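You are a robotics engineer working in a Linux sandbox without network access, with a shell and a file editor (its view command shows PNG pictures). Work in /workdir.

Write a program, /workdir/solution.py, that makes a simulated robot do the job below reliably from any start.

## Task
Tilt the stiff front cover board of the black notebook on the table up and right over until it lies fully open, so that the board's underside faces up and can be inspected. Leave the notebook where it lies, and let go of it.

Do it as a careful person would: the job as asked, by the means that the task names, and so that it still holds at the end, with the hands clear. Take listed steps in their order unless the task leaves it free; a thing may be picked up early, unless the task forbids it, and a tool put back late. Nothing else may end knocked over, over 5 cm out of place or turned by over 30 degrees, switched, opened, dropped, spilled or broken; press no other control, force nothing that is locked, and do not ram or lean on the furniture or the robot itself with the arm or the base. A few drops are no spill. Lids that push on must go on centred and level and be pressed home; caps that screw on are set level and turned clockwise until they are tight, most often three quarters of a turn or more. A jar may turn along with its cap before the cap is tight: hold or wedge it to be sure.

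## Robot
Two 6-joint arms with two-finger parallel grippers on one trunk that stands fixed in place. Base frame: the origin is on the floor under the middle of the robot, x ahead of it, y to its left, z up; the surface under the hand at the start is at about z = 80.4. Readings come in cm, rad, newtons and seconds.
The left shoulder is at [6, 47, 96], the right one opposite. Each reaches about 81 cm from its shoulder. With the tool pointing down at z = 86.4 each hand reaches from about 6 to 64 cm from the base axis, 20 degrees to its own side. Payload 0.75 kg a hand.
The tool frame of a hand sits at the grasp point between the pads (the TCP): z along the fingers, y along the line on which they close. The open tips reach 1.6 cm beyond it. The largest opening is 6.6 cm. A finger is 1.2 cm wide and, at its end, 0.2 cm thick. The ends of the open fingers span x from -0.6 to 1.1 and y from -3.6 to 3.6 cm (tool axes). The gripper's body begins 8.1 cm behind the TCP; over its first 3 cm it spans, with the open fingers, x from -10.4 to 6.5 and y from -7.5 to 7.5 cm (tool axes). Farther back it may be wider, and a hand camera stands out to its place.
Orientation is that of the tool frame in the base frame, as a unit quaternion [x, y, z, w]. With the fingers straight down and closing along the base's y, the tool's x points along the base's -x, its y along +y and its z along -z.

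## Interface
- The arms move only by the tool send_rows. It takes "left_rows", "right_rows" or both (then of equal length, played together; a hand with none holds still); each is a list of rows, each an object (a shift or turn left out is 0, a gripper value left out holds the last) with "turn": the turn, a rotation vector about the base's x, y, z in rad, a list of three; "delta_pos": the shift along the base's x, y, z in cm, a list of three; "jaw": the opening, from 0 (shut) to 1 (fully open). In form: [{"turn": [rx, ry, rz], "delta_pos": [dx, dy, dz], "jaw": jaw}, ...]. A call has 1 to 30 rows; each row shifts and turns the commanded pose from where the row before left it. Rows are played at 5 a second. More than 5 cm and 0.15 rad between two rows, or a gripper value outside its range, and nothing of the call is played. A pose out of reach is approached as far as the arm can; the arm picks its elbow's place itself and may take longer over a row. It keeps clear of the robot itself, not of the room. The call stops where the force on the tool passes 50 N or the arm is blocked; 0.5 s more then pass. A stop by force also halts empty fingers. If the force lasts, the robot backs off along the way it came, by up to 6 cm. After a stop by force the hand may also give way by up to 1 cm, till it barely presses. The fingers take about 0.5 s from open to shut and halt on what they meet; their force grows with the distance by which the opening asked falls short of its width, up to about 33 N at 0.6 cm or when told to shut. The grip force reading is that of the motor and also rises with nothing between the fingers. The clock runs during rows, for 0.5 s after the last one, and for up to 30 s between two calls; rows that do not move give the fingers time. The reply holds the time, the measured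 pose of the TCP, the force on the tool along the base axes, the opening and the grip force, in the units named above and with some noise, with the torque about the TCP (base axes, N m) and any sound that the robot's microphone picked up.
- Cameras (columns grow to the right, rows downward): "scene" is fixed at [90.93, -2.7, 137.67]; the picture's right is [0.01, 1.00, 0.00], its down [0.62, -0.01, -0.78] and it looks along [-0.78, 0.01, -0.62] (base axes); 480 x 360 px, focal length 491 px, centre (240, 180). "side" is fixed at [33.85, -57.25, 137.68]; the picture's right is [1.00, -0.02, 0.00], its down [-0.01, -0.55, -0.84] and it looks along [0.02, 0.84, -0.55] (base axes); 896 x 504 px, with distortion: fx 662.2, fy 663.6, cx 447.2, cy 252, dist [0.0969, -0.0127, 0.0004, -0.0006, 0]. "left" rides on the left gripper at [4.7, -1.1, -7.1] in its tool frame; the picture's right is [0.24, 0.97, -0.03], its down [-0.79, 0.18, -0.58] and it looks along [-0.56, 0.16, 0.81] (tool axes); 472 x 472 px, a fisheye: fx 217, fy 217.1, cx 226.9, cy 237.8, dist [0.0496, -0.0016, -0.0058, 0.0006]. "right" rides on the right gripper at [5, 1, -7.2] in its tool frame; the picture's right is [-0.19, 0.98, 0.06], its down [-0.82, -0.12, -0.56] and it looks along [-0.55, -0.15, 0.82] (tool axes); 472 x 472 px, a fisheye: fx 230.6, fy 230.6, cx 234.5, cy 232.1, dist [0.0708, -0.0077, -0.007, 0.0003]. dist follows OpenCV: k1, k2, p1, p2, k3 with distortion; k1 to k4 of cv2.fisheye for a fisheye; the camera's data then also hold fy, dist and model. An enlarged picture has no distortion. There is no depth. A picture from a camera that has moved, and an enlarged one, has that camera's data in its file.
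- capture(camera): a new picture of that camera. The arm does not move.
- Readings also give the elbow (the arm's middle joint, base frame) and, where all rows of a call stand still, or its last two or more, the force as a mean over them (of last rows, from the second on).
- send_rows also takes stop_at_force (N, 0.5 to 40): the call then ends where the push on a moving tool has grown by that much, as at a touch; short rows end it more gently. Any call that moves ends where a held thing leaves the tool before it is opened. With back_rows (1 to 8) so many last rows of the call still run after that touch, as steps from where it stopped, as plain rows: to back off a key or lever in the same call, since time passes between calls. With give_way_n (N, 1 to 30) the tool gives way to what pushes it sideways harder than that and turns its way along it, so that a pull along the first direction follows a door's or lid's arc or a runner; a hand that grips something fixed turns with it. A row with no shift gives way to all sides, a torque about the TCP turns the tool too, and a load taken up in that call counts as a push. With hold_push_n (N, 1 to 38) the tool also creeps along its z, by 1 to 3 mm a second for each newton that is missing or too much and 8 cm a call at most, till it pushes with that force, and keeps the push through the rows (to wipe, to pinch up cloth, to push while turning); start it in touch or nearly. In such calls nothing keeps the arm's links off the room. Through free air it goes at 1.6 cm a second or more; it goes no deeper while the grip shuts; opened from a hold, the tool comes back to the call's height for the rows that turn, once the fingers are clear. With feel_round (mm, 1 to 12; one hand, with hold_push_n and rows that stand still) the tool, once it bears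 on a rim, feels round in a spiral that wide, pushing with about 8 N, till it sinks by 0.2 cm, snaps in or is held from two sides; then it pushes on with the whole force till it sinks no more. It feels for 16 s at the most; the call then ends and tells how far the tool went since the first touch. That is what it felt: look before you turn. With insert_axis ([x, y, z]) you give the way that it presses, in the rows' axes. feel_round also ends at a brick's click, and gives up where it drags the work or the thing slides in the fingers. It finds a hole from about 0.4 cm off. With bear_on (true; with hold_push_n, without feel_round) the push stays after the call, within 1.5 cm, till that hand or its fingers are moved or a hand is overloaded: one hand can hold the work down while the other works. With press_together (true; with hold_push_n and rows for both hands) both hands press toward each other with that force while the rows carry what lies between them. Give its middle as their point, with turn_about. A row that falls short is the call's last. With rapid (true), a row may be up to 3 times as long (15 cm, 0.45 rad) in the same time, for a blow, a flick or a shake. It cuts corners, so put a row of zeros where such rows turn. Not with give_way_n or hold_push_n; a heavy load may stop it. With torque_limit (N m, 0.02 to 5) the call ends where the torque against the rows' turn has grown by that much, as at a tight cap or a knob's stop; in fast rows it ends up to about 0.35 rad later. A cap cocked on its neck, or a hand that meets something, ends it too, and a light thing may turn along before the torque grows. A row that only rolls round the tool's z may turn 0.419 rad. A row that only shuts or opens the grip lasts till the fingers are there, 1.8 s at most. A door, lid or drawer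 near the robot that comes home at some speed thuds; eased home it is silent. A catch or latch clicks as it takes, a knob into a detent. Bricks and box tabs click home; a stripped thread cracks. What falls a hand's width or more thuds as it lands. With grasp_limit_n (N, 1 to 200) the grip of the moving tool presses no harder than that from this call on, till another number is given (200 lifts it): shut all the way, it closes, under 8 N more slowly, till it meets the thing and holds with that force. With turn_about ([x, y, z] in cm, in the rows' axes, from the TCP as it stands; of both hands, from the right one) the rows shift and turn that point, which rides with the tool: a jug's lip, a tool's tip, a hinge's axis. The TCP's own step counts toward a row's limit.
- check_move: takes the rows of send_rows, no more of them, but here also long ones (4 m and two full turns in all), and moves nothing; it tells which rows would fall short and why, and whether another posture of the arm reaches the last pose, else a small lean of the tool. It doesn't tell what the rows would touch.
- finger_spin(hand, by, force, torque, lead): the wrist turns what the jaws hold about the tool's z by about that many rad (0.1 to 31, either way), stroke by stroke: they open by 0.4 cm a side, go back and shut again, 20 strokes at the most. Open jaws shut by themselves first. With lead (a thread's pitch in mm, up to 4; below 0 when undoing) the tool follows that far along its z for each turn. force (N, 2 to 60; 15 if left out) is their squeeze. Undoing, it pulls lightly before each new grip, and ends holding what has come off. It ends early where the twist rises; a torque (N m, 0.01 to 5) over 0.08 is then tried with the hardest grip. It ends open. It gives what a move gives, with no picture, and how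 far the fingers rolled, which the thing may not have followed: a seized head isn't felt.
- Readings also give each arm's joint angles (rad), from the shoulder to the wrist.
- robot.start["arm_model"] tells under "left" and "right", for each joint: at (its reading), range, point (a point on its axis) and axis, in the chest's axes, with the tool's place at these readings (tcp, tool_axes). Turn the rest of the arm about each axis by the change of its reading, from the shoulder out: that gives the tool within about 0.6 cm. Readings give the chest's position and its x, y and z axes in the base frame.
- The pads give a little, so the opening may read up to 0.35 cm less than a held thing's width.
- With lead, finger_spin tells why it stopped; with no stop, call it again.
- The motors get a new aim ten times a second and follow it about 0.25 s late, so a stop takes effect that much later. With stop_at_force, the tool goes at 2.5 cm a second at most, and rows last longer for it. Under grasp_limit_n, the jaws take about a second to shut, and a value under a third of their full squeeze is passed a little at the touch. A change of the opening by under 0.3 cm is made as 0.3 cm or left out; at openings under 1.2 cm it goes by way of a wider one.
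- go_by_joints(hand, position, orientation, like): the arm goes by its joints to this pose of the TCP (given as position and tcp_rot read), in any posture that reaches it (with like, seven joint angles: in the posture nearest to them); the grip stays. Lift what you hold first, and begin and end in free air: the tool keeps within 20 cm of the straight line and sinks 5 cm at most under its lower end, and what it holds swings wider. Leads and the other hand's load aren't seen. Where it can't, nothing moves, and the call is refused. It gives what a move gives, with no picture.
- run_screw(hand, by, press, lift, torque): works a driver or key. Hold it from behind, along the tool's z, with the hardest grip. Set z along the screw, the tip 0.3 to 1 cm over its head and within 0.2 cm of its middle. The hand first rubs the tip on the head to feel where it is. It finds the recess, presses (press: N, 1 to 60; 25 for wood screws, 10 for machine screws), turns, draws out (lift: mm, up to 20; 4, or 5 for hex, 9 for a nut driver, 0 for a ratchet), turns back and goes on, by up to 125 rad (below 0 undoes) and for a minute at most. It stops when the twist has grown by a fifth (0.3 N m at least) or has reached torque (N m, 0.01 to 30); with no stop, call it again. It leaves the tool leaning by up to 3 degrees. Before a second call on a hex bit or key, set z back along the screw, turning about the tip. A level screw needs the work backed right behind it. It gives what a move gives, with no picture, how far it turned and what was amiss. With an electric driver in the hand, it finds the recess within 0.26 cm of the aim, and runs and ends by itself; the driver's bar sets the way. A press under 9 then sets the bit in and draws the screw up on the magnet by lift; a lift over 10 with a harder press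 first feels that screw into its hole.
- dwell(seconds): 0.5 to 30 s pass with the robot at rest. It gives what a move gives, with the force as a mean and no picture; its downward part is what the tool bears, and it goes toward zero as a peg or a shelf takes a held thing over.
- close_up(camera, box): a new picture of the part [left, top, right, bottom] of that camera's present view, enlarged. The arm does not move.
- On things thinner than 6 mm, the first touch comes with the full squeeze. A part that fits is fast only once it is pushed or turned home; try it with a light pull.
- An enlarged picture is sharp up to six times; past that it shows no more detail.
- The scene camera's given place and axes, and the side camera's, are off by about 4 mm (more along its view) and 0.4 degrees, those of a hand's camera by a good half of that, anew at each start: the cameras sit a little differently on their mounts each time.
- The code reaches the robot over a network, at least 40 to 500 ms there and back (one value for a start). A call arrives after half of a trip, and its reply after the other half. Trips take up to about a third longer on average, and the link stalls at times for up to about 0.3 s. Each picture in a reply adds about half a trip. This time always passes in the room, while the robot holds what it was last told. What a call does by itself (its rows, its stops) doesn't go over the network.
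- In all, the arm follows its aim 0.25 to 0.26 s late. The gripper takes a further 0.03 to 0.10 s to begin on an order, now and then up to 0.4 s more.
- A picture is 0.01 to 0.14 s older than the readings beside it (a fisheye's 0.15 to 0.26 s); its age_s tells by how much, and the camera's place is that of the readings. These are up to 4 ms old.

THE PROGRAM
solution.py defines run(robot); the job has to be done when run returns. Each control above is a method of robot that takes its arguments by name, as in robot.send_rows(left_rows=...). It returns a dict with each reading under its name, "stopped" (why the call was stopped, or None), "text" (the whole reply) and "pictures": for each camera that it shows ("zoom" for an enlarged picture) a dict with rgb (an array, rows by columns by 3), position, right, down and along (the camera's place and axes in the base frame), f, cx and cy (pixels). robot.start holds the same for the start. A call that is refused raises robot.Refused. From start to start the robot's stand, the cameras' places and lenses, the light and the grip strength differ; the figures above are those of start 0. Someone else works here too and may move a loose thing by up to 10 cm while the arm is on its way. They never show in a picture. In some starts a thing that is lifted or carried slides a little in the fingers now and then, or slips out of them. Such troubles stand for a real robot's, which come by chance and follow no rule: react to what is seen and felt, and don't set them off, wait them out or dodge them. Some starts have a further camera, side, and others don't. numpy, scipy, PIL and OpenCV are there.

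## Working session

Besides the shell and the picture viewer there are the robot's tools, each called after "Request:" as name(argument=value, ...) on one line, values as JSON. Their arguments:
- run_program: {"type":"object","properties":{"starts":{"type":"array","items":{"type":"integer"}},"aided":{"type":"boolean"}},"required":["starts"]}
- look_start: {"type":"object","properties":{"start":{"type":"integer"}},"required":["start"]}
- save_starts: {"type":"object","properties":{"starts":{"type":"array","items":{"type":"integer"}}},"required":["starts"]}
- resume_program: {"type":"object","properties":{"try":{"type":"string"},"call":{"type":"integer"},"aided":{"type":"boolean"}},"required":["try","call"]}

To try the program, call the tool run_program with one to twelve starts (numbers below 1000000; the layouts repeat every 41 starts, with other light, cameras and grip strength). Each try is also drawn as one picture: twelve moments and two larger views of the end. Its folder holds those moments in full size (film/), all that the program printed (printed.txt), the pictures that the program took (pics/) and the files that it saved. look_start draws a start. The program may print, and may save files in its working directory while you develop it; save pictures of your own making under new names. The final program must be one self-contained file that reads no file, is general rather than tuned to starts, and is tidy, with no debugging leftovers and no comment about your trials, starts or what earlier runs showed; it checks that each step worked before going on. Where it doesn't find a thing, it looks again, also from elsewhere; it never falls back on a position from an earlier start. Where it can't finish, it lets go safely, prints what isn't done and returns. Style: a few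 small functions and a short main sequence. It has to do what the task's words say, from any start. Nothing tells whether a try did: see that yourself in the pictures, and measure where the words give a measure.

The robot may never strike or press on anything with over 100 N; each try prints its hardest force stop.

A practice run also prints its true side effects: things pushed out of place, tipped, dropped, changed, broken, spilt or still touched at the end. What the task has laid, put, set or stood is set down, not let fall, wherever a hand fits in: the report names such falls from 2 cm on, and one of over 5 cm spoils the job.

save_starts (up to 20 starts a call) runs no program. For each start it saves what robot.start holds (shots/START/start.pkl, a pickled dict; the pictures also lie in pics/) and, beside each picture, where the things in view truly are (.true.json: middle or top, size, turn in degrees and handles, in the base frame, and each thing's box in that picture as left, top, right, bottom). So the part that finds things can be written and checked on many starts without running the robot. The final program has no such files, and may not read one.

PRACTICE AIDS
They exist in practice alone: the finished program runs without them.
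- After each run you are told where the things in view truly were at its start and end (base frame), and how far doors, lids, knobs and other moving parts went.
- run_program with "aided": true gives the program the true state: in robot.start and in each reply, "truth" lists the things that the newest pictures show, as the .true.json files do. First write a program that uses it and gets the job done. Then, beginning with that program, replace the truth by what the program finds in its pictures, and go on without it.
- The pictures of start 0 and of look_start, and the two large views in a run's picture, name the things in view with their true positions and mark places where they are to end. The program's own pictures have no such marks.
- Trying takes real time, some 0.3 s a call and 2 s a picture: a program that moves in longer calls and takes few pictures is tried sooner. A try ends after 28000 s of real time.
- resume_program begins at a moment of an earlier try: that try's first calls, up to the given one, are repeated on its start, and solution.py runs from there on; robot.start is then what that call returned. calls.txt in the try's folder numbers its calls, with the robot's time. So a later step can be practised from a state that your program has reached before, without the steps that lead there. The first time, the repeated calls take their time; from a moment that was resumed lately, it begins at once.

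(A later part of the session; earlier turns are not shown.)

```bash
cd /workdir && cat main.py
```

```text
"""Open the front cover of the black notebook.

One fingertip slips under the board where it overhangs the pages at a short edge.
The board then rides loosely between the fingers while the hand follows its arc,
so that the arm's errors don't drag the notebook. Lengths are in cm.
"""
import contextlib

import cv2
import numpy as np
from scipy.ndimage import map_coordinates
from scipy.optimize import least_squares
from scipy.spatial.transform import Rotation

UP = np.array([0.0, 0.0, 1.0])
FINGERS_DOWN = np.diag([-1.0, 1.0, -1.0])
HANDS = ("left", "right")
FULL_GAP = 6.6
TIP_X, TIP_Z, TIP_THICKNESS = 0.45, 1.6, 0.2
A5_WIDTH, A5_SHAPE = 15.3, 1.37  # first guess of the board's width and length per width
THICKNESS_PER_WIDTH = 0.085
BODY = np.array([[x, side * y, z] for side in (1, -1) for x, y, z in (  # the gripper's outer corners
    (3, 7.5, -8.1), (-2, 7.5, -8.1), (0, 7, -11), (6.5, 2, -8), (-10.4, 2.5, -10), (-11, 2.5, -13), (0, 4, -16))])


class Setback(Exception):
    """A step did not work."""


def turn(vector):
    return Rotation.from_rotvec(vector).as_matrix()


def turn_vector(matrix):
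    return Rotation.from_matrix(matrix).as_rotvec()


def unit(v):
    return v / np.linalg.norm(v, axis=-1, keepdims=True)


def damped_solve(matrix, goal):
    return np.linalg.solve(matrix.T @ matrix + 1e-3 * np.eye(matrix.shape[1]), matrix.T @ goal)


class Book:
    """A notebook lying flat; `back` points to its spine."""

    def __init__(self, x, y, z, yaw, width, shape):
        self.values = np.array([x, y, z, yaw, width, shape])
        self.foot = self.values[:3]
        self.width, self.length, self.height = width, width * shape, width * THICKNESS_PER_WIDTH
        self.back = np.array([np.cos(yaw), np.sin(yaw), 0.0])
        self.along = np.cross(UP, self.back)

    def at(self, a, b, height=0.0):
        """Points given in half widths toward the spine and half lengths along it."""
        return (self.foot + np.multiply.outer(a, self.back) * self.width / 2
                + np.multiply.outer(b, self.along) * self.length / 2 + height * UP)

    def corners(self, height=0.0):
        return self.at([-1, 1, 1, -1], [-1, -1, 1, 1], height)

    def lies_like(self, other, within):
        return np.linalg.norm(self.foot - other.foot) < within and np.linalg.norm(self.back - other.back) < 0.05

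    def cover_axes(self, degrees):
        """The ways from the hinge along the cover and out of its face, when it is opened so far."""
        return np.array([-self.back, UP]) @ turn(np.radians(degrees) * self.along).T

    def on_cover(self, degrees, radius, b):
        """Points of the cover; radius is in widths from the hinge."""
        spoke = self.cover_axes(degrees)[0]
        return self.at(1, b, 0.85 * self.height) + np.multiply.outer(radius, spoke) * self.width


# ---------------------------------------------------------------- the arms

class Arm:
    """Kinematics and motion of one arm, with allowance for its joints' friction."""
    JOINTS = [0, 1, 3, 4, 5, 6]

    def __init__(self, robot, hand):
        model, chest = robot.start["arm_model"][hand], np.array(robot.start["chest position"])
        self.robot, self.hand = robot, hand
        self.axes, points, self.zero, self.limits = (
            np.array(model[key])[self.JOINTS] for key in ("axis", "point", "at", "range"))
        self.limits[[2, 4], 0] = 0.3, 0.1  # neither elbow nor wrist goes straight
        self.easy_range = self.limits + np.outer([0.12, 0.12, 0.3, 0.12, 0.15, 0.15], [1, -1])
        self.points = points + chest
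        self.tool = model["tcp"] + chest, np.array(model["tool_axes"]).T
        self.read(robot.start)
        self.aim = self.pose
        self.lags = np.zeros((2, 6))  # how far each joint trails its aim going down and up

    def read(self, reply):
        self.pose = (np.array(reply[self.hand + "_position"]),
                     Rotation.from_quat(reply[self.hand + "_tcp_rot"]).as_matrix())
        self.joints = np.array(reply[self.hand + "_joint angles"])[self.JOINTS]
        self.gap = reply[self.hand + "_grip_width"]
        self.force = np.array(reply[self.hand + "_wrist_force"])

    def forward(self, joints):
        """The tool's position, rotation and Jacobian at these joint angles."""
        rot, shift, points, axes = np.eye(3), np.zeros(3), [], []
        for axis, point, step in zip(self.axes, self.points, turn(self.axes * (joints - self.zero)[:, None])):
            points.append(rot @ point + shift)
            axes.append(rot @ axis)
            shift, rot = shift + rot @ (point - step @ point), rot @ step
        place = rot @ self.tool[0] + shift
        return place, rot @ self.tool[1], np.hstack([np.cross(axes, place - points), axes]).T

    def inverse(self, pose):
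        """Joint angles near the present ones for the pose; at a joint's end its rotation gives way."""
        joints = self.joints
        for _ in range(40):
            place, rot, jacobian = self.forward(joints)
            miss = np.r_[pose[0] - place, turn_vector(pose[1] @ rot.T)]
            step = damped_solve(jacobian, miss)
            free = np.clip(joints + step, *self.limits.T) != joints
            step = damped_solve(jacobian * free, miss)
            if np.abs(step).max() < 1e-6:
                break
            joints = np.clip(joints + step * min(1, 0.3 / np.abs(step).max()), *self.limits.T)
        return joints

    def joint_change(self, pose):
        """The change of the joints that leads from the measured pose to this one."""
        return self.inverse(pose) - self.inverse(self.pose)

    def pose_after(self, change):
        (p0, r0, _), (p1, r1, _) = self.forward(self.joints), self.forward(self.joints + change)
        return self.pose[0] + p1 - p0, r1 @ r0.T @ self.pose[1]

    def send(self, aims, gap=None, stride=2.5):
        rows = []
        for place, rot in aims:
            shift, twist = place - self.aim[0], turn_vector(rot @ self.aim[1].T)
            count = int(max(np.linalg.norm(shift) / stride, np.linalg.norm(twist) / 0.12)) + 1
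            rows += [{"delta_pos": (shift / count).tolist(), "turn": (twist / count).tolist()}] * count
            self.aim = place, rot
        if gap is not None:
            jaws = np.clip(np.linspace(self.gap, gap, len(rows) + 1)[1:] / FULL_GAP, 0, 1)
            rows = [dict(row, jaw=float(jaw)) for row, jaw in zip(rows, jaws)]
        for first in range(0, len(rows), 30):
            reply = self.robot.send_rows(**{self.hand + "_rows": rows[first:first + 30]})
            self.read(reply)
            if reply["stopped"]:
                break
        if reply["stopped"] or np.linalg.norm(self.aim[0] - self.pose[0]) > 4.5:
            self.aim = self.pose
            raise Setback(f"the {self.hand} arm was held up")

    def travel(self, pose):
        """A long move through free air, with all joints turning evenly."""
        change = self.joint_change(pose)
        self.send([self.pose_after(change * part) for part in np.linspace(0, 1, 7)[1:]], FULL_GAP)
        self.lags[:] = self.joint_change(self.aim)

    def shift(self, offset, stride=1.0):
        self.send([(self.aim[0] + offset, self.aim[1])], stride=stride)

    def step(self, pose, gap=None, stride=0.6):
        """An exact move: each joint is aimed past its goal by as much as it has been trailing."""
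        change, before = self.joint_change(pose), self.pose
        lead = np.select([change < -5e-4, change > 5e-4], self.lags, self.joint_change(self.aim))
        self.send([self.pose_after(change + lead)], gap, stride)
        moved, lag = -self.joint_change(before), self.joint_change(self.aim)
        for known, way in zip(self.lags, (-1, 1)):
            known += (lag - known) * np.select([way * moved > 0.002, way * (lag - known) > 0], [0.5, 1.0])

    def settle(self, pose, within):
        for _ in range(10):
            self.step(pose)
            if np.abs(pose[0] - self.pose[0]).max() < within:
                return
        if np.abs(pose[0] - self.pose[0]).max() > 3 * within:
            raise Setback("the hand does not come to its place")

    def touch_down(self, depth):
        """Sink in short steps till the fingertip rests on something."""
        stalls = 0
        for _ in range(int(depth / 0.3)):
            height = self.pose[0][2]
            self.shift(-0.3 * UP)
            stalls = stalls + 1 if height - self.pose[0][2] < 0.13 else 0
            if stalls == 2:
                return
        raise Setback("the fingertip did not meet the table")

    def lift_off(self):
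        """Rise in short steps till the fingertip is just free."""
        height = self.pose[0][2]
        while self.pose[0][2] < height + 0.3:
            self.shift(0.35 * UP)

    def rest(self, ahead=26.0, inward=17.0):
        """Go to a high pose, fingers down, given from the shoulder."""
        shoulder = self.points[1]
        self.travel((shoulder + [ahead, -inward * np.sign(shoulder[1]), 13.0], FINGERS_DOWN))


# ---------------------------------------------------------------- seeing

class View:
    """One picture with its camera model. A hand's camera needs its arm, to mask the fingers."""

    def __init__(self, picture, arm=None):
        self.rgb = cv2.GaussianBlur(np.float32(picture["rgb"]), (0, 0), 0.8)
        self.red, self.warmth = self.rgb[..., 0], self.rgb[..., 0] - self.rgb[..., 2]
        warm = self.warmth >= min(np.percentile(self.warmth, 90), 25)
        self.wood = np.median(self.rgb[warm & (self.red >= np.percentile(self.red[warm], 60))], axis=0)
        self.eye = np.array(picture["position"], float)
        self.axes = np.array([picture["right"], picture["down"], picture["along"]], float)
        self.centre = np.array([picture["cx"], picture["cy"]]) - 0.5
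        self.focal = np.array([picture["f"], picture.get("fy", picture["f"])])
        self.angles, self.radii = self.lens(picture)
        self.arm, self.pivot = arm, arm.pose[0] if arm else self.eye
        self.hidden = np.zeros(self.red.shape, np.uint8)
        if arm:
            self.mask_fingers()

    @staticmethod
    def lens(picture):
        """A table of a ray's angle off the axis against its radius in the picture."""
        k = picture.get("dist", np.zeros(5))
        if picture.get("model") == "fisheye":
            t = np.linspace(0, 1.6, 800)
            return t, t * (1 + k[0] * t**2 + k[1] * t**4 + k[2] * t**6 + k[3] * t**8)
        t = np.linspace(0, 1.3, 800)
        return np.arctan(t), np.maximum.accumulate(t * (1 + k[0] * t**2 + k[1] * t**4 + k[4] * t**6))

    def mask_fingers(self):
        place, rot = self.arm.pose
        tip = [[x, self.arm.gap / 2 + y, 2.0] for x in (-0.5, 1.4) for y in (-0.3, 0.5)]
        root = [[x, self.arm.gap / 2 + y, -6.0] for x in (-2.3, 3.8) for y in (-0.3, 2.6)]
        for side in (-1, 1):
            finger = np.linspace(tip, root, 8).reshape(-1, 3) * [1, side, 1]
            cv2.fillConvexPoly(self.hidden, cv2.convexHull(np.int32(self.project(finger @ rot.T + place))), 1)

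    def project(self, points):
        d = (points - self.eye) @ self.axes.T
        off = np.linalg.norm(d[..., :2], axis=-1, keepdims=True) + 1e-9
        radius = np.interp(np.arctan2(off, d[..., 2:]), self.angles, self.radii)
        return self.centre + self.focal * d[..., :2] / off * radius

    def rays(self, pixels):
        d = (pixels - self.centre) / self.focal
        off = np.linalg.norm(d, axis=-1, keepdims=True) + 1e-9
        angle = np.interp(off, self.radii, self.angles)
        return np.concatenate([d / off * np.sin(angle), np.cos(angle)], -1) @ self.axes

    def shows_table(self, points):
        pixels = self.project(points)
        return ((sample(self.rgb[..., 1], pixels) > 0.65 * self.wood[1])
                & (sample(self.warmth, pixels) > 0.5 * (self.wood[0] - self.wood[2])))

    def correct(self, skew):
        """Turn the camera about the tool, as the hand truly stands."""
        self.eye, self.axes = self.pivot + skew @ (self.eye - self.pivot), self.axes @ skew.T
        return self


def look(robot, camera, arm=None):
    return View(robot.capture(camera=camera)["pictures"][camera], arm)


def sample(image, pixels, outside=0):
    return map_coordinates(image, [pixels[..., 1], pixels[..., 0]], order=1, cval=outside)


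def dark_outlines(view):
    """For each dark, colourless patch, the pixels at which it borders on the bright table."""
    dark = (view.warmth < 0.4 * (view.wood[0] - view.wood[2])) & (view.red < 0.75 * view.wood[0])
    dark = cv2.morphologyEx(np.uint8(dark & (view.hidden == 0)), cv2.MORPH_CLOSE, np.ones((5, 5), np.uint8))
    dark = cv2.morphologyEx(dark, cv2.MORPH_OPEN, np.ones((3, 3), np.uint8))
    _, labels, stats, _ = cv2.connectedComponentsWithStats(dark, connectivity=4)
    for label in np.flatnonzero(stats[1:, cv2.CC_STAT_AREA] > 0.004 * dark.size) + 1:
        colour = np.median(view.rgb[labels == label], axis=0)
        if np.ptp(colour) > 0.3 * colour.max() + 8:
            continue
        contours, _ = cv2.findContours(np.uint8(labels == label), cv2.RETR_EXTERNAL, cv2.CHAIN_APPROX_NONE)
        border = np.float64(contours[0][:, 0])
        out = unit(np.roll(border, -4, 0) - np.roll(border, 4, 0) + 1e-6)[:, ::-1] * [-1, 1]
        steps = np.arange(-4, 4.01, 0.25)
        profile = sample(view.red, border[:, None] + steps[:, None] * out[:, None])
        slope = profile[:, 4:] - profile[:, :-4]
        edge = border + steps[2:-2][slope.argmax(1), None] * out
        good = (profile[:, -1] > 0.4 * view.wood[0]) & (slope.max(1) > 0.04 * view.wood[0])
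        good &= sample(view.hidden, edge + 2 * out) == 0
        if good.sum() > 80:
            yield edge[good]


def misfit(book, eye, rays):
    """The angle by which each ray passes outside each of the closed book's four sides."""
    faces = [book.corners(height) - eye for height in (0.0, book.height)]
    return np.minimum(*[rays @ unit(np.cross(face, np.roll(face, -1, 0))).T for face in faces])


def fit(outlines, guess, slack=(50, 50, 50, 1, 1.5, 0.05)):
    """Fit the book and the cameras' errors to (view, rays) pairs.

    Gives the book and, for each view, its true turn and its rays' misfit in pixels.
    """
    def errors(x):
        for (view, rays), error in zip(outlines, x[6:].reshape(-1, 6)):
            shift, tilt = (0.7, 0.05) if view.arm else (0.4, 0.007)
            skew = turn(tilt * error[3:])
            eye = view.pivot + shift * error[:3] + skew @ (view.eye - view.pivot)
            yield skew, misfit(Book(*x[:6]), eye, rays @ skew.T) * view.focal[0]

    def residuals(x, soft):
        off = np.concatenate([pixels.max(1) for _, pixels in errors(x)])
        return np.r_[0.5 * np.sign(off) * np.sqrt(np.log1p((off / soft)**2)), x[6:], (x[:6] - guess.values) / slack]

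    x = np.r_[guess.values, np.zeros(6 * len(outlines))]
    for soft in (30.0, 5.0, 1.0):
        x = least_squares(residuals, x, args=(soft,), max_nfev=20, x_scale="jac").x
    return Book(*x[:6]), list(errors(x))


def sight(view):
    """The closed notebook as one picture shows it, (book, rays to its outline), or None."""
    found = []
    for edge in dark_outlines(view):
        rays = view.rays(edge[np.linspace(0, len(edge) - 1, 160).astype(int)])
        if rays[:, 2].max() > -0.08:
            continue
        centre, size, angle = cv2.minAreaRect(np.float32(rays[:, :2] / -rays[:, 2:]))
        yaw = np.radians((angle + 90 * (size[0] < size[1])) % 180 - 90)
        foot = view.eye + np.r_[centre, -1] * A5_WIDTH * (1 + A5_SHAPE) / sum(size)
        if min(size) < 0.45 * max(size) or not (15 < foot[0] < 85 and 45 < foot[2] < 105):
            continue
        book, [(_, pixels)] = fit([(view, rays)], Book(*foot, yaw, A5_WIDTH, A5_SHAPE))
        on = np.abs(pixels.max(1)) < 1.5
        corners = view.project(book.corners())
        sides = np.abs(corners - np.roll(corners, -1, 0)).max(1)
        seen = np.bincount(pixels.argmax(1)[on], minlength=4) * len(edge) / len(rays) / sides
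        if on.mean() > 0.7 and seen.min() > 0.15 and seen.mean() > 0.5 and abs(book.values[5] - A5_SHAPE) < 0.15:
            found.append((on.mean() * seen.mean(), book, rays))
    return max(found, key=lambda f: f[0])[1:] if found else None


def triangulate(views):
    """The closed notebook that most views agree on, if two or more do."""
    sightings = [(view, *seen) for view in views if (seen := sight(view))]
    best, best_score = None, 1.0
    for scale in np.arange(0.7, 1.4, 0.01):
        feet = np.array([view.eye + scale * (book.foot - view.eye) for view, book, _ in sightings])
        for foot, (_, book, _) in zip(feet, sightings):
            votes = np.maximum(0, 1 - (np.linalg.norm(feet - foot, axis=1) / 6)**2)
            if votes.sum() > best_score:
                agreed = [(view, rays) for (view, _, rays), vote in zip(sightings, votes) if vote]
                best = agreed, Book(*foot, book.values[3], scale * book.width, book.values[5])
                best_score = votes.sum()
    return fit(*best)[0] if best else None


def edge_offset(view, book, side):
    """How far out the board's short edge truly lies, told by the pages under it, as shadows widen the outline."""
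    away = np.arange(-1.4, 0.4, 0.02)
    edge = book.on_cover(0, np.linspace(0.3, 0.9, 40), side)
    pixels = view.project(edge[:, None] + away[:, None] * side * book.along)
    warmth = np.ma.median(np.ma.masked_where(sample(view.hidden, pixels), sample(view.warmth, pixels)), axis=0)
    pages = np.flatnonzero(warmth > warmth[:10].mean() + 0.07 * view.wood[0])
    return away[pages[0]] if len(pages) else 0.0


def page_contrast(view, book, degrees):
    """How much brighter the top page's place is than the cover's, if that stood so far open."""
    radius, b = np.meshgrid(np.linspace(0, 1, 30), np.linspace(-1, 1, 40))
    page, cover = (view.project(book.on_cover(angle, radius, b)) for angle in (0, degrees))
    covered = cv2.fillConvexPoly(view.hidden.copy(), cv2.convexHull(np.int32(cover).reshape(-1, 2)), 1)
    page, cover = (sample(view.rgb[..., 2], pixels[sample(mask, pixels, 1) == 0])
                   for pixels, mask in ((page, covered), (cover, view.hidden)))
    return np.percentile(page, 60) / (np.median(cover) + 1) if min(len(page), len(cover)) > 15 else 0.0


def look_round(robot, arms):
    return [look(robot, camera, arms.get(camera)) for camera in robot.start["pictures"]]


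def find_notebook(robot, arms):
    """Look with all cameras, moving the hands elsewhere till two of them agree."""
    for lookout in (None, (22, 33), (26, 15), (24, -12), (14, 36), (34, 33)):
        if lookout:
            for arm in arms.values():
                arm.rest(*lookout)
        views = look_round(robot, arms)
        book = triangulate(views)
        if book:
            return book, views
    raise Setback("the closed notebook is not to be seen")


# ---------------------------------------------------------------- the hand's way

class Swing:
    """The poses in which one arm carries the cover by one short edge (side = 1 or -1)."""
    KNOTS = np.linspace(0, 172, 13)

    def __init__(self, arm, book, side, radius, slant):
        self.arm, self.book, self.side, self.slant = arm, book, side, slant
        self.skew = np.eye(3)  # the hand's true turn against its readings
        self.tip_error = np.zeros(3)
        self.reached = 0
        self.plan(radius)

    @property
    def out(self):
        return self.side * self.book.along

    def best_rotation(self, degrees):
        """Fingers pointing in over the edge and down, with the edge lying flat across a pad."""
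        dip = np.radians(np.interp(degrees, [4, 15, 30, 90], [28, 20, 22, 40]))
        spoke, normal = self.book.cover_axes(degrees)
        z = -np.cos(dip) * self.out - np.sin(dip) * UP
        y = unit(np.cross(z, spoke))
        slant = np.radians(np.interp(degrees, [30, 90], [self.slant, 0]))
        return turn(self.side * slant * normal) @ np.column_stack([np.cross(y, z), y, z])

    def grip(self, degrees):
        """The opening, and where the board leans on the one pad or, past upright, on the other."""
        gap = np.interp(degrees, [35, 80, 115, 150], [FULL_GAP, 2.8, 2.8, FULL_GAP])
        depth = np.interp(degrees, [0, 4, 15, 55, 88], [0.45, 0.6, 1.0, 1.4, 3.2])
        return gap, np.array([TIP_X, self.side * gap / 2 * np.interp(degrees, [90, 112], [1, -1]), TIP_Z - depth])

    def plan(self, radius):
        """Depart from the best rotation and radius as far as the joints and the table demand."""
        def residuals(x, degrees, before):
            place, rot, _ = self.arm.forward(x[:6])
            miss = place + rot @ self.grip(degrees)[1] - self.book.on_cover(degrees, x[6], self.side)
            twist, normal = turn_vector(rot @ self.best_rotation(degrees).T), self.book.cover_axes(degrees)[1]
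            room = (BODY @ rot.T + place - self.book.foot)[:, 2] - np.interp(degrees, [0, 90], [0.5, 2.5])
            return np.r_[10 * miss, twist, np.cross(twist, normal) * np.interp(degrees, [0, 120], [10, 3]),
                         3 * np.minimum(room, 0), 4 * (x[6] - np.interp(degrees, [50, 120], [radius, 0.6])),
                         0.1 * (x - before)]

        bounds = np.r_[self.arm.easy_range, [[0.35, 0.8]]].T
        x = np.clip(np.r_[self.arm.inverse((self.book.at(-1, self.side, 10), FINGERS_DOWN)), radius], *bounds)
        self.departures, self.strain = [], 0.0
        for degrees in self.KNOTS:
            result = least_squares(residuals, x, bounds=bounds, args=(degrees, x), max_nfev=100, ftol=1e-4)
            x, self.strain = result.x, max(self.strain, np.linalg.norm(result.fun))
            self.departures.append([*turn_vector(self.arm.forward(x[:6])[1] @ self.best_rotation(degrees).T), x[6]])

    def planned(self, degrees):
        *twist, radius = (np.interp(degrees, self.KNOTS, column) for column in np.transpose(self.departures))
        return turn(twist) @ self.best_rotation(degrees), radius

    def placing(self, tool_point, point, rot):
        return point - rot @ (tool_point + self.tip_error), self.skew.T @ rot

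    def beside(self, away, height):
        """The lower fingertip so far out from the closed book's edge and over the table."""
        rot, radius = self.planned(0)
        point = self.book.at(1 - 2 * radius, self.side, height) + away * self.out
        return self.placing([TIP_X, self.side * FULL_GAP / 2, TIP_Z], point, rot)

    def carrying(self, degrees):
        """The pose and the opening that hold the cover so far open."""
        (rot, radius), (gap, contact) = self.planned(degrees), self.grip(degrees)
        return self.placing(contact, self.book.on_cover(degrees, radius, self.side), rot), gap

    def way(self):
        poses = [self.beside(3, 12), self.beside(1, 0)] + [self.carrying(degrees)[0] for degrees in self.KNOTS]
        return poses + [(poses[-1][0] + 4 * self.out, poses[-1][1])]

    def crowding(self, views):
        """The share of the gripper's low parts along the way that no camera sees over bare table."""
        points = np.concatenate([1.3 * BODY @ rot.T + place for place, rot in self.way()])
        feet = points * [1, 1, 0] + self.book.foot * UP
        free = [view.shows_table(spots) for view in views for spots in (points, feet)]
        return 1 - (np.any(free, axis=0) | (points[:, 2] > feet[:, 2] + 12)).mean()

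    def clear_of_robot(self):
        arm, poses = self.arm, self.way()[:-1]
        poses[1] = poses[1][0] - [2.5, 0, 0], poses[1][1]
        poses.insert(0, arm.pose_after(arm.joint_change(poses[0]) / 2))
        rows = [{"delta_pos": (b[0] - a[0]).tolist(), "turn": turn_vector(b[1] @ a[1].T).tolist()}
                for a, b in zip([arm.aim] + poses, poses)]
        return "fall short" not in arm.robot.check_move(**{arm.hand + "_rows": rows})["text"]


def plan_swing(arms, book, views):
    """Of both arms and both short edges, the way with most room and least strain."""
    swings = [Swing(arm, book, side, 0.7, 0) for arm in arms.values() for side in (1, -1)]
    for first in sorted(swings, key=lambda swing: swing.strain + 100 * swing.crowding(views)):
        for radius, slant in ((0.7, 0), (0.55, 0), (0.55, -20), (0.4, -20)):
            swing = Swing(first.arm, book, first.side, radius, slant)
            if swing.strain < 4 and swing.clear_of_robot():
                return swing
    raise Setback("neither hand can reach the cover's whole way")


# ---------------------------------------------------------------- the steps

def take_aim(robot, swing, shift=1.5, twist=0.05):
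    """Place the book against the hand by the hand's own camera; gives the corrected view."""
    view = look(robot, swing.arm.hand, swing.arm)
    seen = sight(view)
    if seen is None:
        raise Setback("the hand's camera does not show the notebook")
    book, [(skew, _)] = fit([(view, seen[1])], swing.book, slack=(50, 50, 50, 0.005, 0.01, 0.01))
    if not book.lies_like(swing.book, shift) or np.linalg.norm(turn_vector(skew @ swing.skew.T)) > twist:
        raise Setback("the notebook is not where it was seen")
    swing.book, swing.skew = book, skew
    return view.correct(skew)


def gauge_fingertip(swing, view):
    """With the tip on the table, its true place is where the ray to it meets the table."""
    place, rot = swing.arm.pose[0], swing.skew @ swing.arm.pose[1]
    tip = np.array([TIP_X, swing.side * FULL_GAP / 2, TIP_Z])
    z, x = np.meshgrid(np.arange(-1.3, 1.3, 0.03), np.linspace(-0.2, 0.2, 5))
    strip = (tip + np.stack([x, 0 * x, z], -1)) @ rot.T + place
    profile = sample(view.red, view.project(strip)).min(0)
    ray = strip[2, np.argmax(profile[4:] - profile[:-4]) + 2] - view.eye
    point = view.eye + ray * (swing.book.foot[2] + TIP_THICKNESS - view.eye[2]) / ray[2]
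    swing.tip_error = (point - place) @ rot - tip
    if np.linalg.norm(swing.tip_error) > 1.5:
        raise Setback("the hand came to rest on something other than the table")


def approach(robot, arms, swing):
    """Feel for the table beside the edge with the fingertip, looking again on the way down."""
    arm = swing.arm
    arm.travel(swing.beside(3, 12))
    book = triangulate(look_round(robot, arms))
    if book and not book.lies_like(swing.book, 4.5):
        raise Setback("the notebook is not where it was seen")
    take_aim(robot, swing, shift=4.5, twist=0.2)
    arm.step(swing.beside(2.5, 4), stride=2)
    take_aim(robot, swing)
    arm.step(swing.beside(2, 1.2))
    arm.touch_down(3.5)
    gauge_fingertip(swing, take_aim(robot, swing))
    arm.lift_off()


def catch_cover(robot, swing, deeper):
    """Slip the fingertip between the two boards."""
    arm, height = swing.arm, 0.55 * swing.book.height
    arm.settle(swing.beside(1.2, height), 0.2)
    view = take_aim(robot, swing)
    swing.book.foot += (edge_offset(view, swing.book, swing.side) - deeper) * swing.out
    arm.settle(swing.beside(0.5, height), 0.15)
    for away in (0.05, -0.35):
        arm.step(swing.beside(away, height))


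def carry(robot, swing, angles):
    """Move the cover through these angles and see that it has come along."""
    for swing.reached in angles:
        swing.arm.step(*swing.carrying(swing.reached))
    view = look(robot, swing.arm.hand, swing.arm).correct(swing.skew)
    if page_contrast(view, swing.book, swing.reached) < 1.5:
        raise Setback("the cover did not come along with the fingers")


def lay_down(swing):
    """Bring the fingertip down to the table, from where the board can slide off it."""
    swing.arm.step(*swing.carrying(166))
    swing.arm.touch_down(5.0)
    swing.arm.lift_off()


def let_go(swing):
    """Draw the fingers out and away; a cover that is not nearly over is first taken back down."""
    arm = swing.arm
    with contextlib.suppress(Setback):
        for degrees in range(6, swing.reached, 8)[::-1] if swing.reached < 160 else ():
            arm.step(*swing.carrying(degrees))
    place, rot = arm.pose
    for away, rise in ((0.7, 0.1), (1.4, 0.2), (2.1, 0.2), (3, 0.2), (4, 0.5), (4, 4)):
        with contextlib.suppress(Setback):
            arm.step((place + away * swing.out + rise * UP, rot), FULL_GAP, stride=0.3 + rise / 4)
    arm.rest()


def turn_cover(robot, arms, swing, deeper):
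    try:
        approach(robot, arms, swing)
        catch_cover(robot, swing, deeper)
        carry(robot, swing, (0, 2, 4, 7, 10, 15, 20, 26, 32, 40, 48))
        carry(robot, swing, range(56, 161, 8))
        lay_down(swing)
    except Setback as trouble:
        print(f"Setback: {trouble}.")
    finally:
        let_go(swing)


def lies_open(views, book):
    """Whether some camera sees the top page; none may then see table where the cover belongs."""
    if max(page_contrast(view, book, 180) for view in views) < 1.5:
        return False
    cover = book.on_cover(180, *np.meshgrid(np.linspace(0.3, 0.8, 8), np.linspace(-0.6, 0.6, 8)))
    if max(view.shows_table(cover).mean() for view in views) > 0.3:
        raise Setback("the cover is off the pages but does not lie flat")
    return True


def run(robot):
    arms = {hand: Arm(robot, hand) for hand in HANDS}
    try:
        for deeper in (0.0, 0.1, 0.25, 0.4, 0.2):
            book, views = find_notebook(robot, arms)
            for arm in arms.values():
                arm.rest()
            swing = plan_swing(arms, book, views)
            turn_cover(robot, arms, swing, deeper)
            if swing.reached > 80 and lies_open(look_round(robot, arms), swing.book):
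                print("The cover lies fully open.")
                return
        print("Not done: the cover still lies shut.")
    except (Setback, robot.Refused) as trouble:
        print(f"Not done: the cover is not laid fully open, as {trouble}.")
```

```bash
cd /workdir && cat dbg.py && cat mv.py && cat ed.py && cat show.py && ls runs | tail -30
```

```text
# ---- development wrapper
np.set_printoptions(precision=2, suppress=True, linewidth=190)
_LOG = open('log.txt', 'w')
def _p(*a): print(*a, file=_LOG, flush=True)
class _R:
    def __init__(s, r): s.r = r; s.start = r.start; s.Refused = r.Refused; s.last = r.start
    def __getattr__(s, n):
        def f(**k):
            out = getattr(s.r, n)(**k)
            if n == 'send_rows':
                s.last = out
                if 'sound' in out['text'] or 'short' in out['text'] or out['stopped']: _p('TEXT', out['stopped'], [l for l in out['text'].split('\n') if not l.startswith(('left_', 'right_', 'chest', 'time'))])
            if n == 'check_move': _p('check', out['text'])
            return out
        return f
_tag = ['']
def _wrap(owner, name, after):
    f = owner[name] if isinstance(owner, dict) else getattr(owner, name)
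    def g(*a, **k):
        out = f(*a, **k); after(out, *a, **k); return out
    owner.__setitem__(name, g) if isinstance(owner, dict) else setattr(owner, name, g)
def _tr(arm):
    T = {t['name']: t for t in arm.robot.last.get('truth', [])}
    c = T.get('notebook cover', {}); return f"| {c.get('now')} {c.get('pivot')} {T.get('notebook', {}).get('yaw')}"
_wrap(Swing, 'carrying', lambda o, s, d: _tag.__setitem__(0, f'deg{d}'))
_wrap(Swing, 'beside', lambda o, s, a, h: _tag.__setitem__(0, f'bes{a},{h:.1f}'))
_wrap(Arm, 'step', lambda o, a, pose, *r, **k: _p(a.robot.last['time_s'], 'step', _tag[0], 'err', a.pose[0] - pose[0], 'gap', a.gap, 'F', a.force, _tr(a)))
_wrap(Arm, 'shift', lambda o, a, *r, **k: _p(a.robot.last['time_s'], 'shift', a.pose[0], 'gap', a.gap, 'F', a.force, _tr(a)))
_wrap(Arm, 'travel', lambda o, a, pose: _p(a.robot.last['time_s'], 'travel', a.hand, pose[0], 'err', a.pose[0] - pose[0], a.joints, _tr(a)))
_wrap(globals(), 'find_notebook', lambda o, *a: _p('found', o[0].values))
_wrap(globals(), 'plan_swing', lambda o, *a: _p('plan', o.arm.hand, o.side, round(o.strain,2), o.slant, np.array(o.departures)[:,3]))
_wrap(globals(), 'take_aim', lambda o, r, s, *a, **k: _p('aim', s.book.values.round(3).tolist(), np.degrees(turn_vector(s.skew)).round(2).tolist()))
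_wrap(globals(), 'gauge_fingertip', lambda o, s, v: _p('tip', s.tip_error))
_wrap(globals(), 'edge_offset', lambda o, *a: _p('edge', round(o, 2)))
_wrap(globals(), 'triangulate', lambda o, *a: _p('tri', o and o.values))
_wrap(globals(), 'page_contrast', lambda o, v, b, d: _p('contrast', d, round(o, 2)))
_wrap(Swing, 'crowding', lambda o, s, v: _p('cand', s.arm.hand, s.side, round(s.strain, 2), round(o, 3)))
Setback.__init__ = lambda s, m: _p('SETBACK', m)
_run = run
def run(robot): _run(_R(robot))
import sys,re,glob
for d in sorted(glob.glob('runs/'+sys.argv[1]+'*')):
    print('==',d);last=None;out=[]
    for l in open(d+'/log.txt'):
        if l.startswith(('TEXT','SETBACK')): out.append('\n'+l.strip()[:250]+'\n')
        if l.startswith(('plan','tip','edge','contrast')): out.append(l.strip()[:28].replace('contrast ','c')+';')
        m=re.search(r'\| (\S+) \[(.*?)\] (\S+)',l)
        if m:
            p=eval(m[2])
            if last is None: p0=last=p
            if abs(p[0]-last[0])+abs(p[1]-last[1])>0.15:
                w=l.split();out.append(f"{w[2] if w[1]=='step' else w[1]}({m[1]}):{p[0]-p0[0]:.1f},{p[1]-p0[1]:.1f}");last=p
    print(' '.join(out))
class Ed:
    def __init__(s,f='main.py'): s.f=f; s.s=open(f).read()
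    def rep(s,a,b):
        assert s.s.count(a)==1,(s.s.count(a),a); s.s=s.s.replace(a,b)
    def between(s,a,b,new):
        i=s.s.index(a); j=s.s.index(b,i) if b else len(s.s); s.s=s.s[:i]+new+s.s[j:]
    def save(s):
        open(s.f,'w').write(s.s); open('solution.py','w').write(open('main.py').read()+open('dbg.py').read())
from mont import *
import glob,sys
d=sys.argv[1];pat=sys.argv[2] if len(sys.argv)>2 else ''
F=[f for f in sorted(glob.glob(f'runs/{d}*/pics/*{pat}*.png')) if '/000_' not in f]
if len(sys.argv)>3: F=eval('F['+sys.argv[3]+']')
def rd(f):
    i=cv2.imread(f);s=min(1,480/i.shape[1]);i=cv2.resize(i,None,fx=s,fy=s,interpolation=cv2.INTER_AREA)
    return np.uint8(255*(i/255.)**0.7)
mont([rd(f) for f in F],4,'my/z.png',[f.split('/')[-1] for f in F])
010_start26
010_start32
010_start7
010_start9
011_start10
011_start11
011_start12
011_start13
011_start2
011_start22
011_start3
011_start4
011_start5
011_start6
011_start8
011_start9
012_start11
013_start2
014_start1
014_start10
014_start12
014_start13
014_start2
014_start22
014_start3
014_start4
014_start5
014_start6
014_start8
014_start9
```

```bash
cd /workdir && head -60 runs/014_start1/log.txt | cut -c1-200; ls runs/014_start1 runs/014_start1/pics | head -40; cat t7.py; cat mont.py
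```

```text
tri [31.52 -0.17 72.02  0.11 14.19  1.36]
found [31.52 -0.17 72.02  0.11 14.19  1.36]
3.5 travel left [ 32.  30. 109.] err [ 0.41 -0.45 -0.02] [ 0.58 -0.13  1.62  0.01  1.66  0.58] | -0.0 [38.6, 0.7, 73.1] -173.0
6.5 travel right [ 32. -30. 109.] err [0.5  0.46 0.09] [ 0.58 -0.13  1.62  0.01  1.66  0.58] | -0.0 [38.6, 0.7, 73.1] None
cand left 1 0.35 0.004
cand left -1 4.7 0.094
cand right 1 9.12 0.112
cand right -1 0.31 0.107
check every row is in reach
plan left 1 0.35 0 [0.7  0.7  0.7  0.7  0.69 0.67 0.65 0.63 0.61 0.6  0.6  0.6  0.6 ]
13.8 travel left [27.75 12.01 87.69] err [ 0.01 -0.03  0.7 ] [ 0.7   0.23  2.42  2.04  0.8  -1.08] | -0.0 [38.6, 0.7, 73.1] -173.0
tri [30.88 -0.53 71.59  0.12 14.36  1.36]
aim [30.407, -1.007, 71.708, 0.112, 14.192, 1.363] [-1.3, 1.81, 2.88]
16.7 step bes2.5,4.0 err [-0.48  0.59 -0.34] gap 6.61 F [-5.9  5.6  8.9] | -0.0 [38.6, 0.7, 73.1] -173.0
aim [30.362, -1.016, 71.605, 0.112, 14.192, 1.363] [-0.53, 1.58, 3.1]
18.5 step bes2,1.2 err [-0.15  0.28 -0.17] gap 6.61 F [-3.9  5.6  8.5] | -0.0 [38.6, 0.7, 73.1] -173.0
19.3 shift [26.58 10.38 76.  ] gap 6.61 F [-3.4  6.   9.8] | -0.0 [38.6, 0.7, 73.1] -173.0
20.2 shift [26.52 10.42 75.79] gap 6.54 F [-7.1 10.1 15.5] | -0.0 [38.6, 0.7, 73.1] -173.0
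20.9 shift [26.53 10.45 75.76] gap 6.47 F [-9.3 16.2 20.9] | -0.0 [38.6, 0.7, 73.1] -173.0
21.7 shift [26.56 10.49 75.69] gap 6.37 F [-13.4  21.7  28.1] | -0.0 [38.6, 0.7, 73.1] -173.0
aim [30.309, -0.956, 71.758, 0.111, 14.192, 1.362] [-0.31, 1.39, 3.06]
tip [ 0.17 -0.16  0.45]
22.8 shift [26.56 10.49 75.69] gap 6.37 F [-8.8 16.5 16.6] | -0.0 [38.6, 0.7, 73.1] -173.0
23.6 shift [26.55 10.49 75.71] gap 6.4 F [-6.3 12.4  7.5] | -0.0 [38.6, 0.7, 73.1] -173.0
24.4 shift [26.52 10.46 75.75] gap 6.47 F [-1.9  4.2 -2.8] | -0.0 [38.6, 0.7, 73.1] -173.0
25.2 shift [26.52 10.45 75.77] gap 6.54 F [ 0.1 -1.  -8.6] | -0.0 [38.6, 0.7, 73.1] -173.0
26.0 shift [26.49 10.47 75.79] gap 6.61 F [  4.8  -2.9 -13.4] | -0.0 [38.6, 0.7, 73.1] -173.0
26.8 shift [26.53 10.43 76.15] gap 6.61 F [  5.8  -3.9 -15. ] | -0.0 [38.6, 0.7, 73.1] -173.0
28.0 step bes1.2,0.7 err [-0.18  0.14 -0.23] gap 6.61 F [-5.6  4.7  9. ] | -0.0 [38.6, 0.7, 73.1] -173.0
28.8 step bes1.2,0.7 err [-0.25  0.02 -0.21] gap 6.61 F [-5.6  6.3  3.4] | -0.0 [38.6, 0.7, 73.1] -173.0
29.6 step bes1.2,0.7 err [-0.09  0.06 -0.33] gap 6.61 F [-2.5  3.6 -1.9] | -0.0 [38.6, 0.7, 73.1] -173.0
30.4 step bes1.2,0.7 err [-0.26  0.15 -0.33] gap 6.61 F [ 5.4 -6.1 -7.3] | -0.0 [38.6, 0.7, 73.1] -173.0
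31.4 step bes1.2,0.7 err [-0.16  0.15 -0.31] gap 6.61 F [-5.3  3.2 -8.3] | -0.0 [38.6, 0.7, 73.1] -173.0
32.2 step bes1.2,0.7 err [ 0.16  0.12 -0.17] gap 6.61 F [-4.6  1.3 -7.3] | -0.0 [38.6, 0.7, 73.1] -173.0
aim [30.176, -1.013, 71.837, 0.111, 14.192, 1.364] [-0.21, 2.21, 2.36]
edge -0.04
33.5 step bes0.5,0.7 err [0.1  0.04 0.03] gap 6.61 F [-3.4  6.  -9.1] | -0.0 [38.6, 0.7, 73.1] -173.0
34.7 step bes0.05,0.7 err [-0.07 -0.01 -0.07] gap 6.61 F [-5.3  6.5  8.2] | -0.0 [38.6, 0.7, 73.1] -173.0
35.5 step bes-0.35,0.7 err [-0.03  0.06 -0.12] gap 6.61 F [-5.   8.   6.3] | -0.0 [38.6, 0.6, 73.1] -173.0
36.7 step deg0 err [ 0.   -0.07 -0.15] gap 6.61 F [  0.3   2.  -10.3] | -0.0 [38.6, 0.4, 73.1] -173.0
37.5 step deg2 err [ 0.03 -0.03  0.06] gap 6.61 F [  5.9  -4.4 -14.2] | 1.7 [38.6, 0.4, 73.1] -173.0
38.4 step deg4 err [-0.12  0.03 -0.03] gap 6.61 F [  3.7  -2.7 -12.3] | 2.6 [38.6, 0.4, 73.1] -173.0
39.4 step deg7 err [-0.22 -0.06  0.06] gap 6.61 F [ 3.  -4.4  4.5] | 5.7 [38.6, 0.2, 73.1] -172.0
40.2 step deg10 err [-0.16 -0.05 -0.09] gap 6.61 F [ 2.6 -4.7  3.7] | 7.3 [38.7, 0.1, 73.1] -173.0
41.2 step deg15 err [-0.02 -0.02 -0.02] gap 6.61 F [ 2.9 -3.7  4.6] | 12.1 [38.8, -0.1, 73.1] -173.0
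42.8 step deg20 err [0.05 0.   0.02] gap 6.61 F [-3.1  1.6 -7.9] | -0.0 [38.8, -0.1, 73.1] -173.0
43.8 step deg26 err [-0.06  0.03 -0.07] gap 6.61 F [-4.8  2.7 -9.7] | -0.0 [38.8, -0.1, 73.1] -173.0
44.8 step deg32 err [ 0.09 -0.06  0.11] gap 6.61 F [-5.1  3.2 -9.1] | -0.0 [38.8, -0.1, 73.1] -173.0
45.8 step deg40 err [ 0.13  0.01 -0.08] gap 6.19 F [ -3.7   1.9 -10.2] | -0.0 [38.8, -0.1, 73.1] -173.0
47.0 step deg48 err [0.12 0.05 0.  ] gap 5.53 F [-3.5  2.5 -8.9] | -0.0 [38.8, -0.1, 73.1] -173.0
contrast 48 1.16
SETBACK the cover did not come along with the fingers
48.5 step deg46 err [ 0.05 -0.05  0.28] gap 5.53 F [ 3.6 -1.9  5.7] | -0.0 [38.8, -0.1, 73.1] -173.0
49.7 step deg38 err [-0.1  -0.05 -0.03] gap 6.33 F [ 4.1 -2.8  5.2] | -0.0 [38.8, -0.1, 73.1] -173.0
51.4 step deg30 err [-0.   -0.05 -0.03] gap 6.61 F [ 4.4 -2.5  4.6] | -0.0 [38.8, -0.1, 73.1] -173.0
52.6 step deg22 err [-0.06  0.03 -0.05] gap 6.61 F [ 5.1 -2.8  4.5] | -0.0 [38.8, -0.1, 73.1] -173.0
53.8 step deg14 err [-0.02  0.07  0.02] gap 6.61 F [ 3.6 -2.   4.8] | -0.0 [38.8, -0.1, 73.1] -173.0
54.8 step deg6 err [-0.08  0.09  0.04] gap 6.61 F [-2.4  5.  -8.2] | -0.0 [38.8, -0.1, 73.1] -173.0
56.2 step deg6 err [ 0.21 -0.13  0.19] gap 6.61 F [  6.1  -6.5 -11.6] | -0.0 [38.8, -0.1, 73.1] -173.0
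57.4 step deg6 err [ 0.13  0.08 -0.03] gap 6.61 F [  4.1  -7.1 -13.2] | -0.0 [38.8, -0.1, 73.1] -173.0
runs/014_start1:
calls.txt
film
film.png
log.txt
pics
printed.txt
solution.py

runs/014_start1/pics:
000_left.json
000_left.png
000_right.json
000_right.png
000_scene.json
000_scene.png
000_side.json
000_side.png
001_scene.json
001_scene.png
002_right.json
002_right.png
003_left.json
003_left.png
004_side.json
004_side.png
011_scene.json
011_scene.png
012_right.json
012_right.png
013_left.json
013_left.png
014_side.json
014_side.png
015_left.json
015_left.png
017_left.json
017_left.png
024_left.json
024_left.png
import sys,glob,json,cv2,numpy as np,re
from mont import mont
from main import *
from geo import load
def pic(f):
    p=json.load(open(f.replace('.png','.json'))); p['rgb']=cv2.imread(f)[...,::-1]; return p
class A: pass
def armfor(p,st,hand,gap=6.6):
    p0=st['pictures'][hand];R0=Rotation.from_quat(st[hand+'_tcp_rot']).as_matrix()
    C0=np.array([p0['right'],p0['down'],p0['along']]).T;C=np.array([p['right'],p['down'],p['along']]).T
    R=C@C0.T@R0;a=A();a.pose=(np.array(p['position'])-R@R0.T@(np.array(p0['position'])-st[hand+'_position']),R);a.gap=gap;return a
if __name__=='__main__':
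  ims=[];L=[]
  for d in sys.argv[1:]:
    st=load(int(d.split('start')[1]))
    F=[f for f in sorted(glob.glob(f'runs/{d}/pics/*.png')) if int(f.split('/')[-1][:3])>6 and ('left' in f or 'right' in f)]
    aims=[eval(l[4:].replace('] [','],[')) for l in open(f'runs/{d}/log.txt') if l.startswith('aim')]
    f=F[3];b,sk=aims[3];hand='left' if 'left' in f else 'right'
    p=pic(f);v=View(p,armfor(p,st,hand));E=np.concatenate(list(dark_outlines(v)));v.correct(turn(np.radians(sk)));book=Book(*b)
    i=cv2.imread(f); i=np.uint8(255*(i/255.)**0.6);x0=170 if hand=='left' else 100;y0=80;S=3
    i=cv2.resize(i[y0:y0+270,x0:x0+200],None,fx=S,fy=S,interpolation=cv2.INTER_CUBIC)
    def dots(P,c):
        for q in P: cv2.circle(i,tuple(np.int32((q+.5-[x0,y0])*S)),1,c,-1)
    dots(E[::3],(0,0,255))
    for h,c in((0,(0,255,0)),(book.height,(255,255,0))):
        C=book.corners(h);dots(v.project(np.linspace(C,np.roll(C,-1,0),30).reshape(-1,3)),c)
    ims.append(i);L.append(d)
  mont(ims,3,'my/z.png',L)
import sys,cv2,numpy as np
def mont(ims,cols,out,labels=None):
    h=max(i.shape[0] for i in ims);w=max(i.shape[1] for i in ims)
    rows=(len(ims)+cols-1)//cols
    M=np.zeros((rows*h,cols*w,3),np.uint8)
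    for k,i in enumerate(ims):
        r,c=divmod(k,cols)
        M[r*h:r*h+i.shape[0],c*w:c*w+i.shape[1]]=i
        if labels: cv2.putText(M,str(labels[k]),(c*w+4,r*h+16),0,0.55,(0,255,255),2)
    cv2.imwrite(out,M)
```

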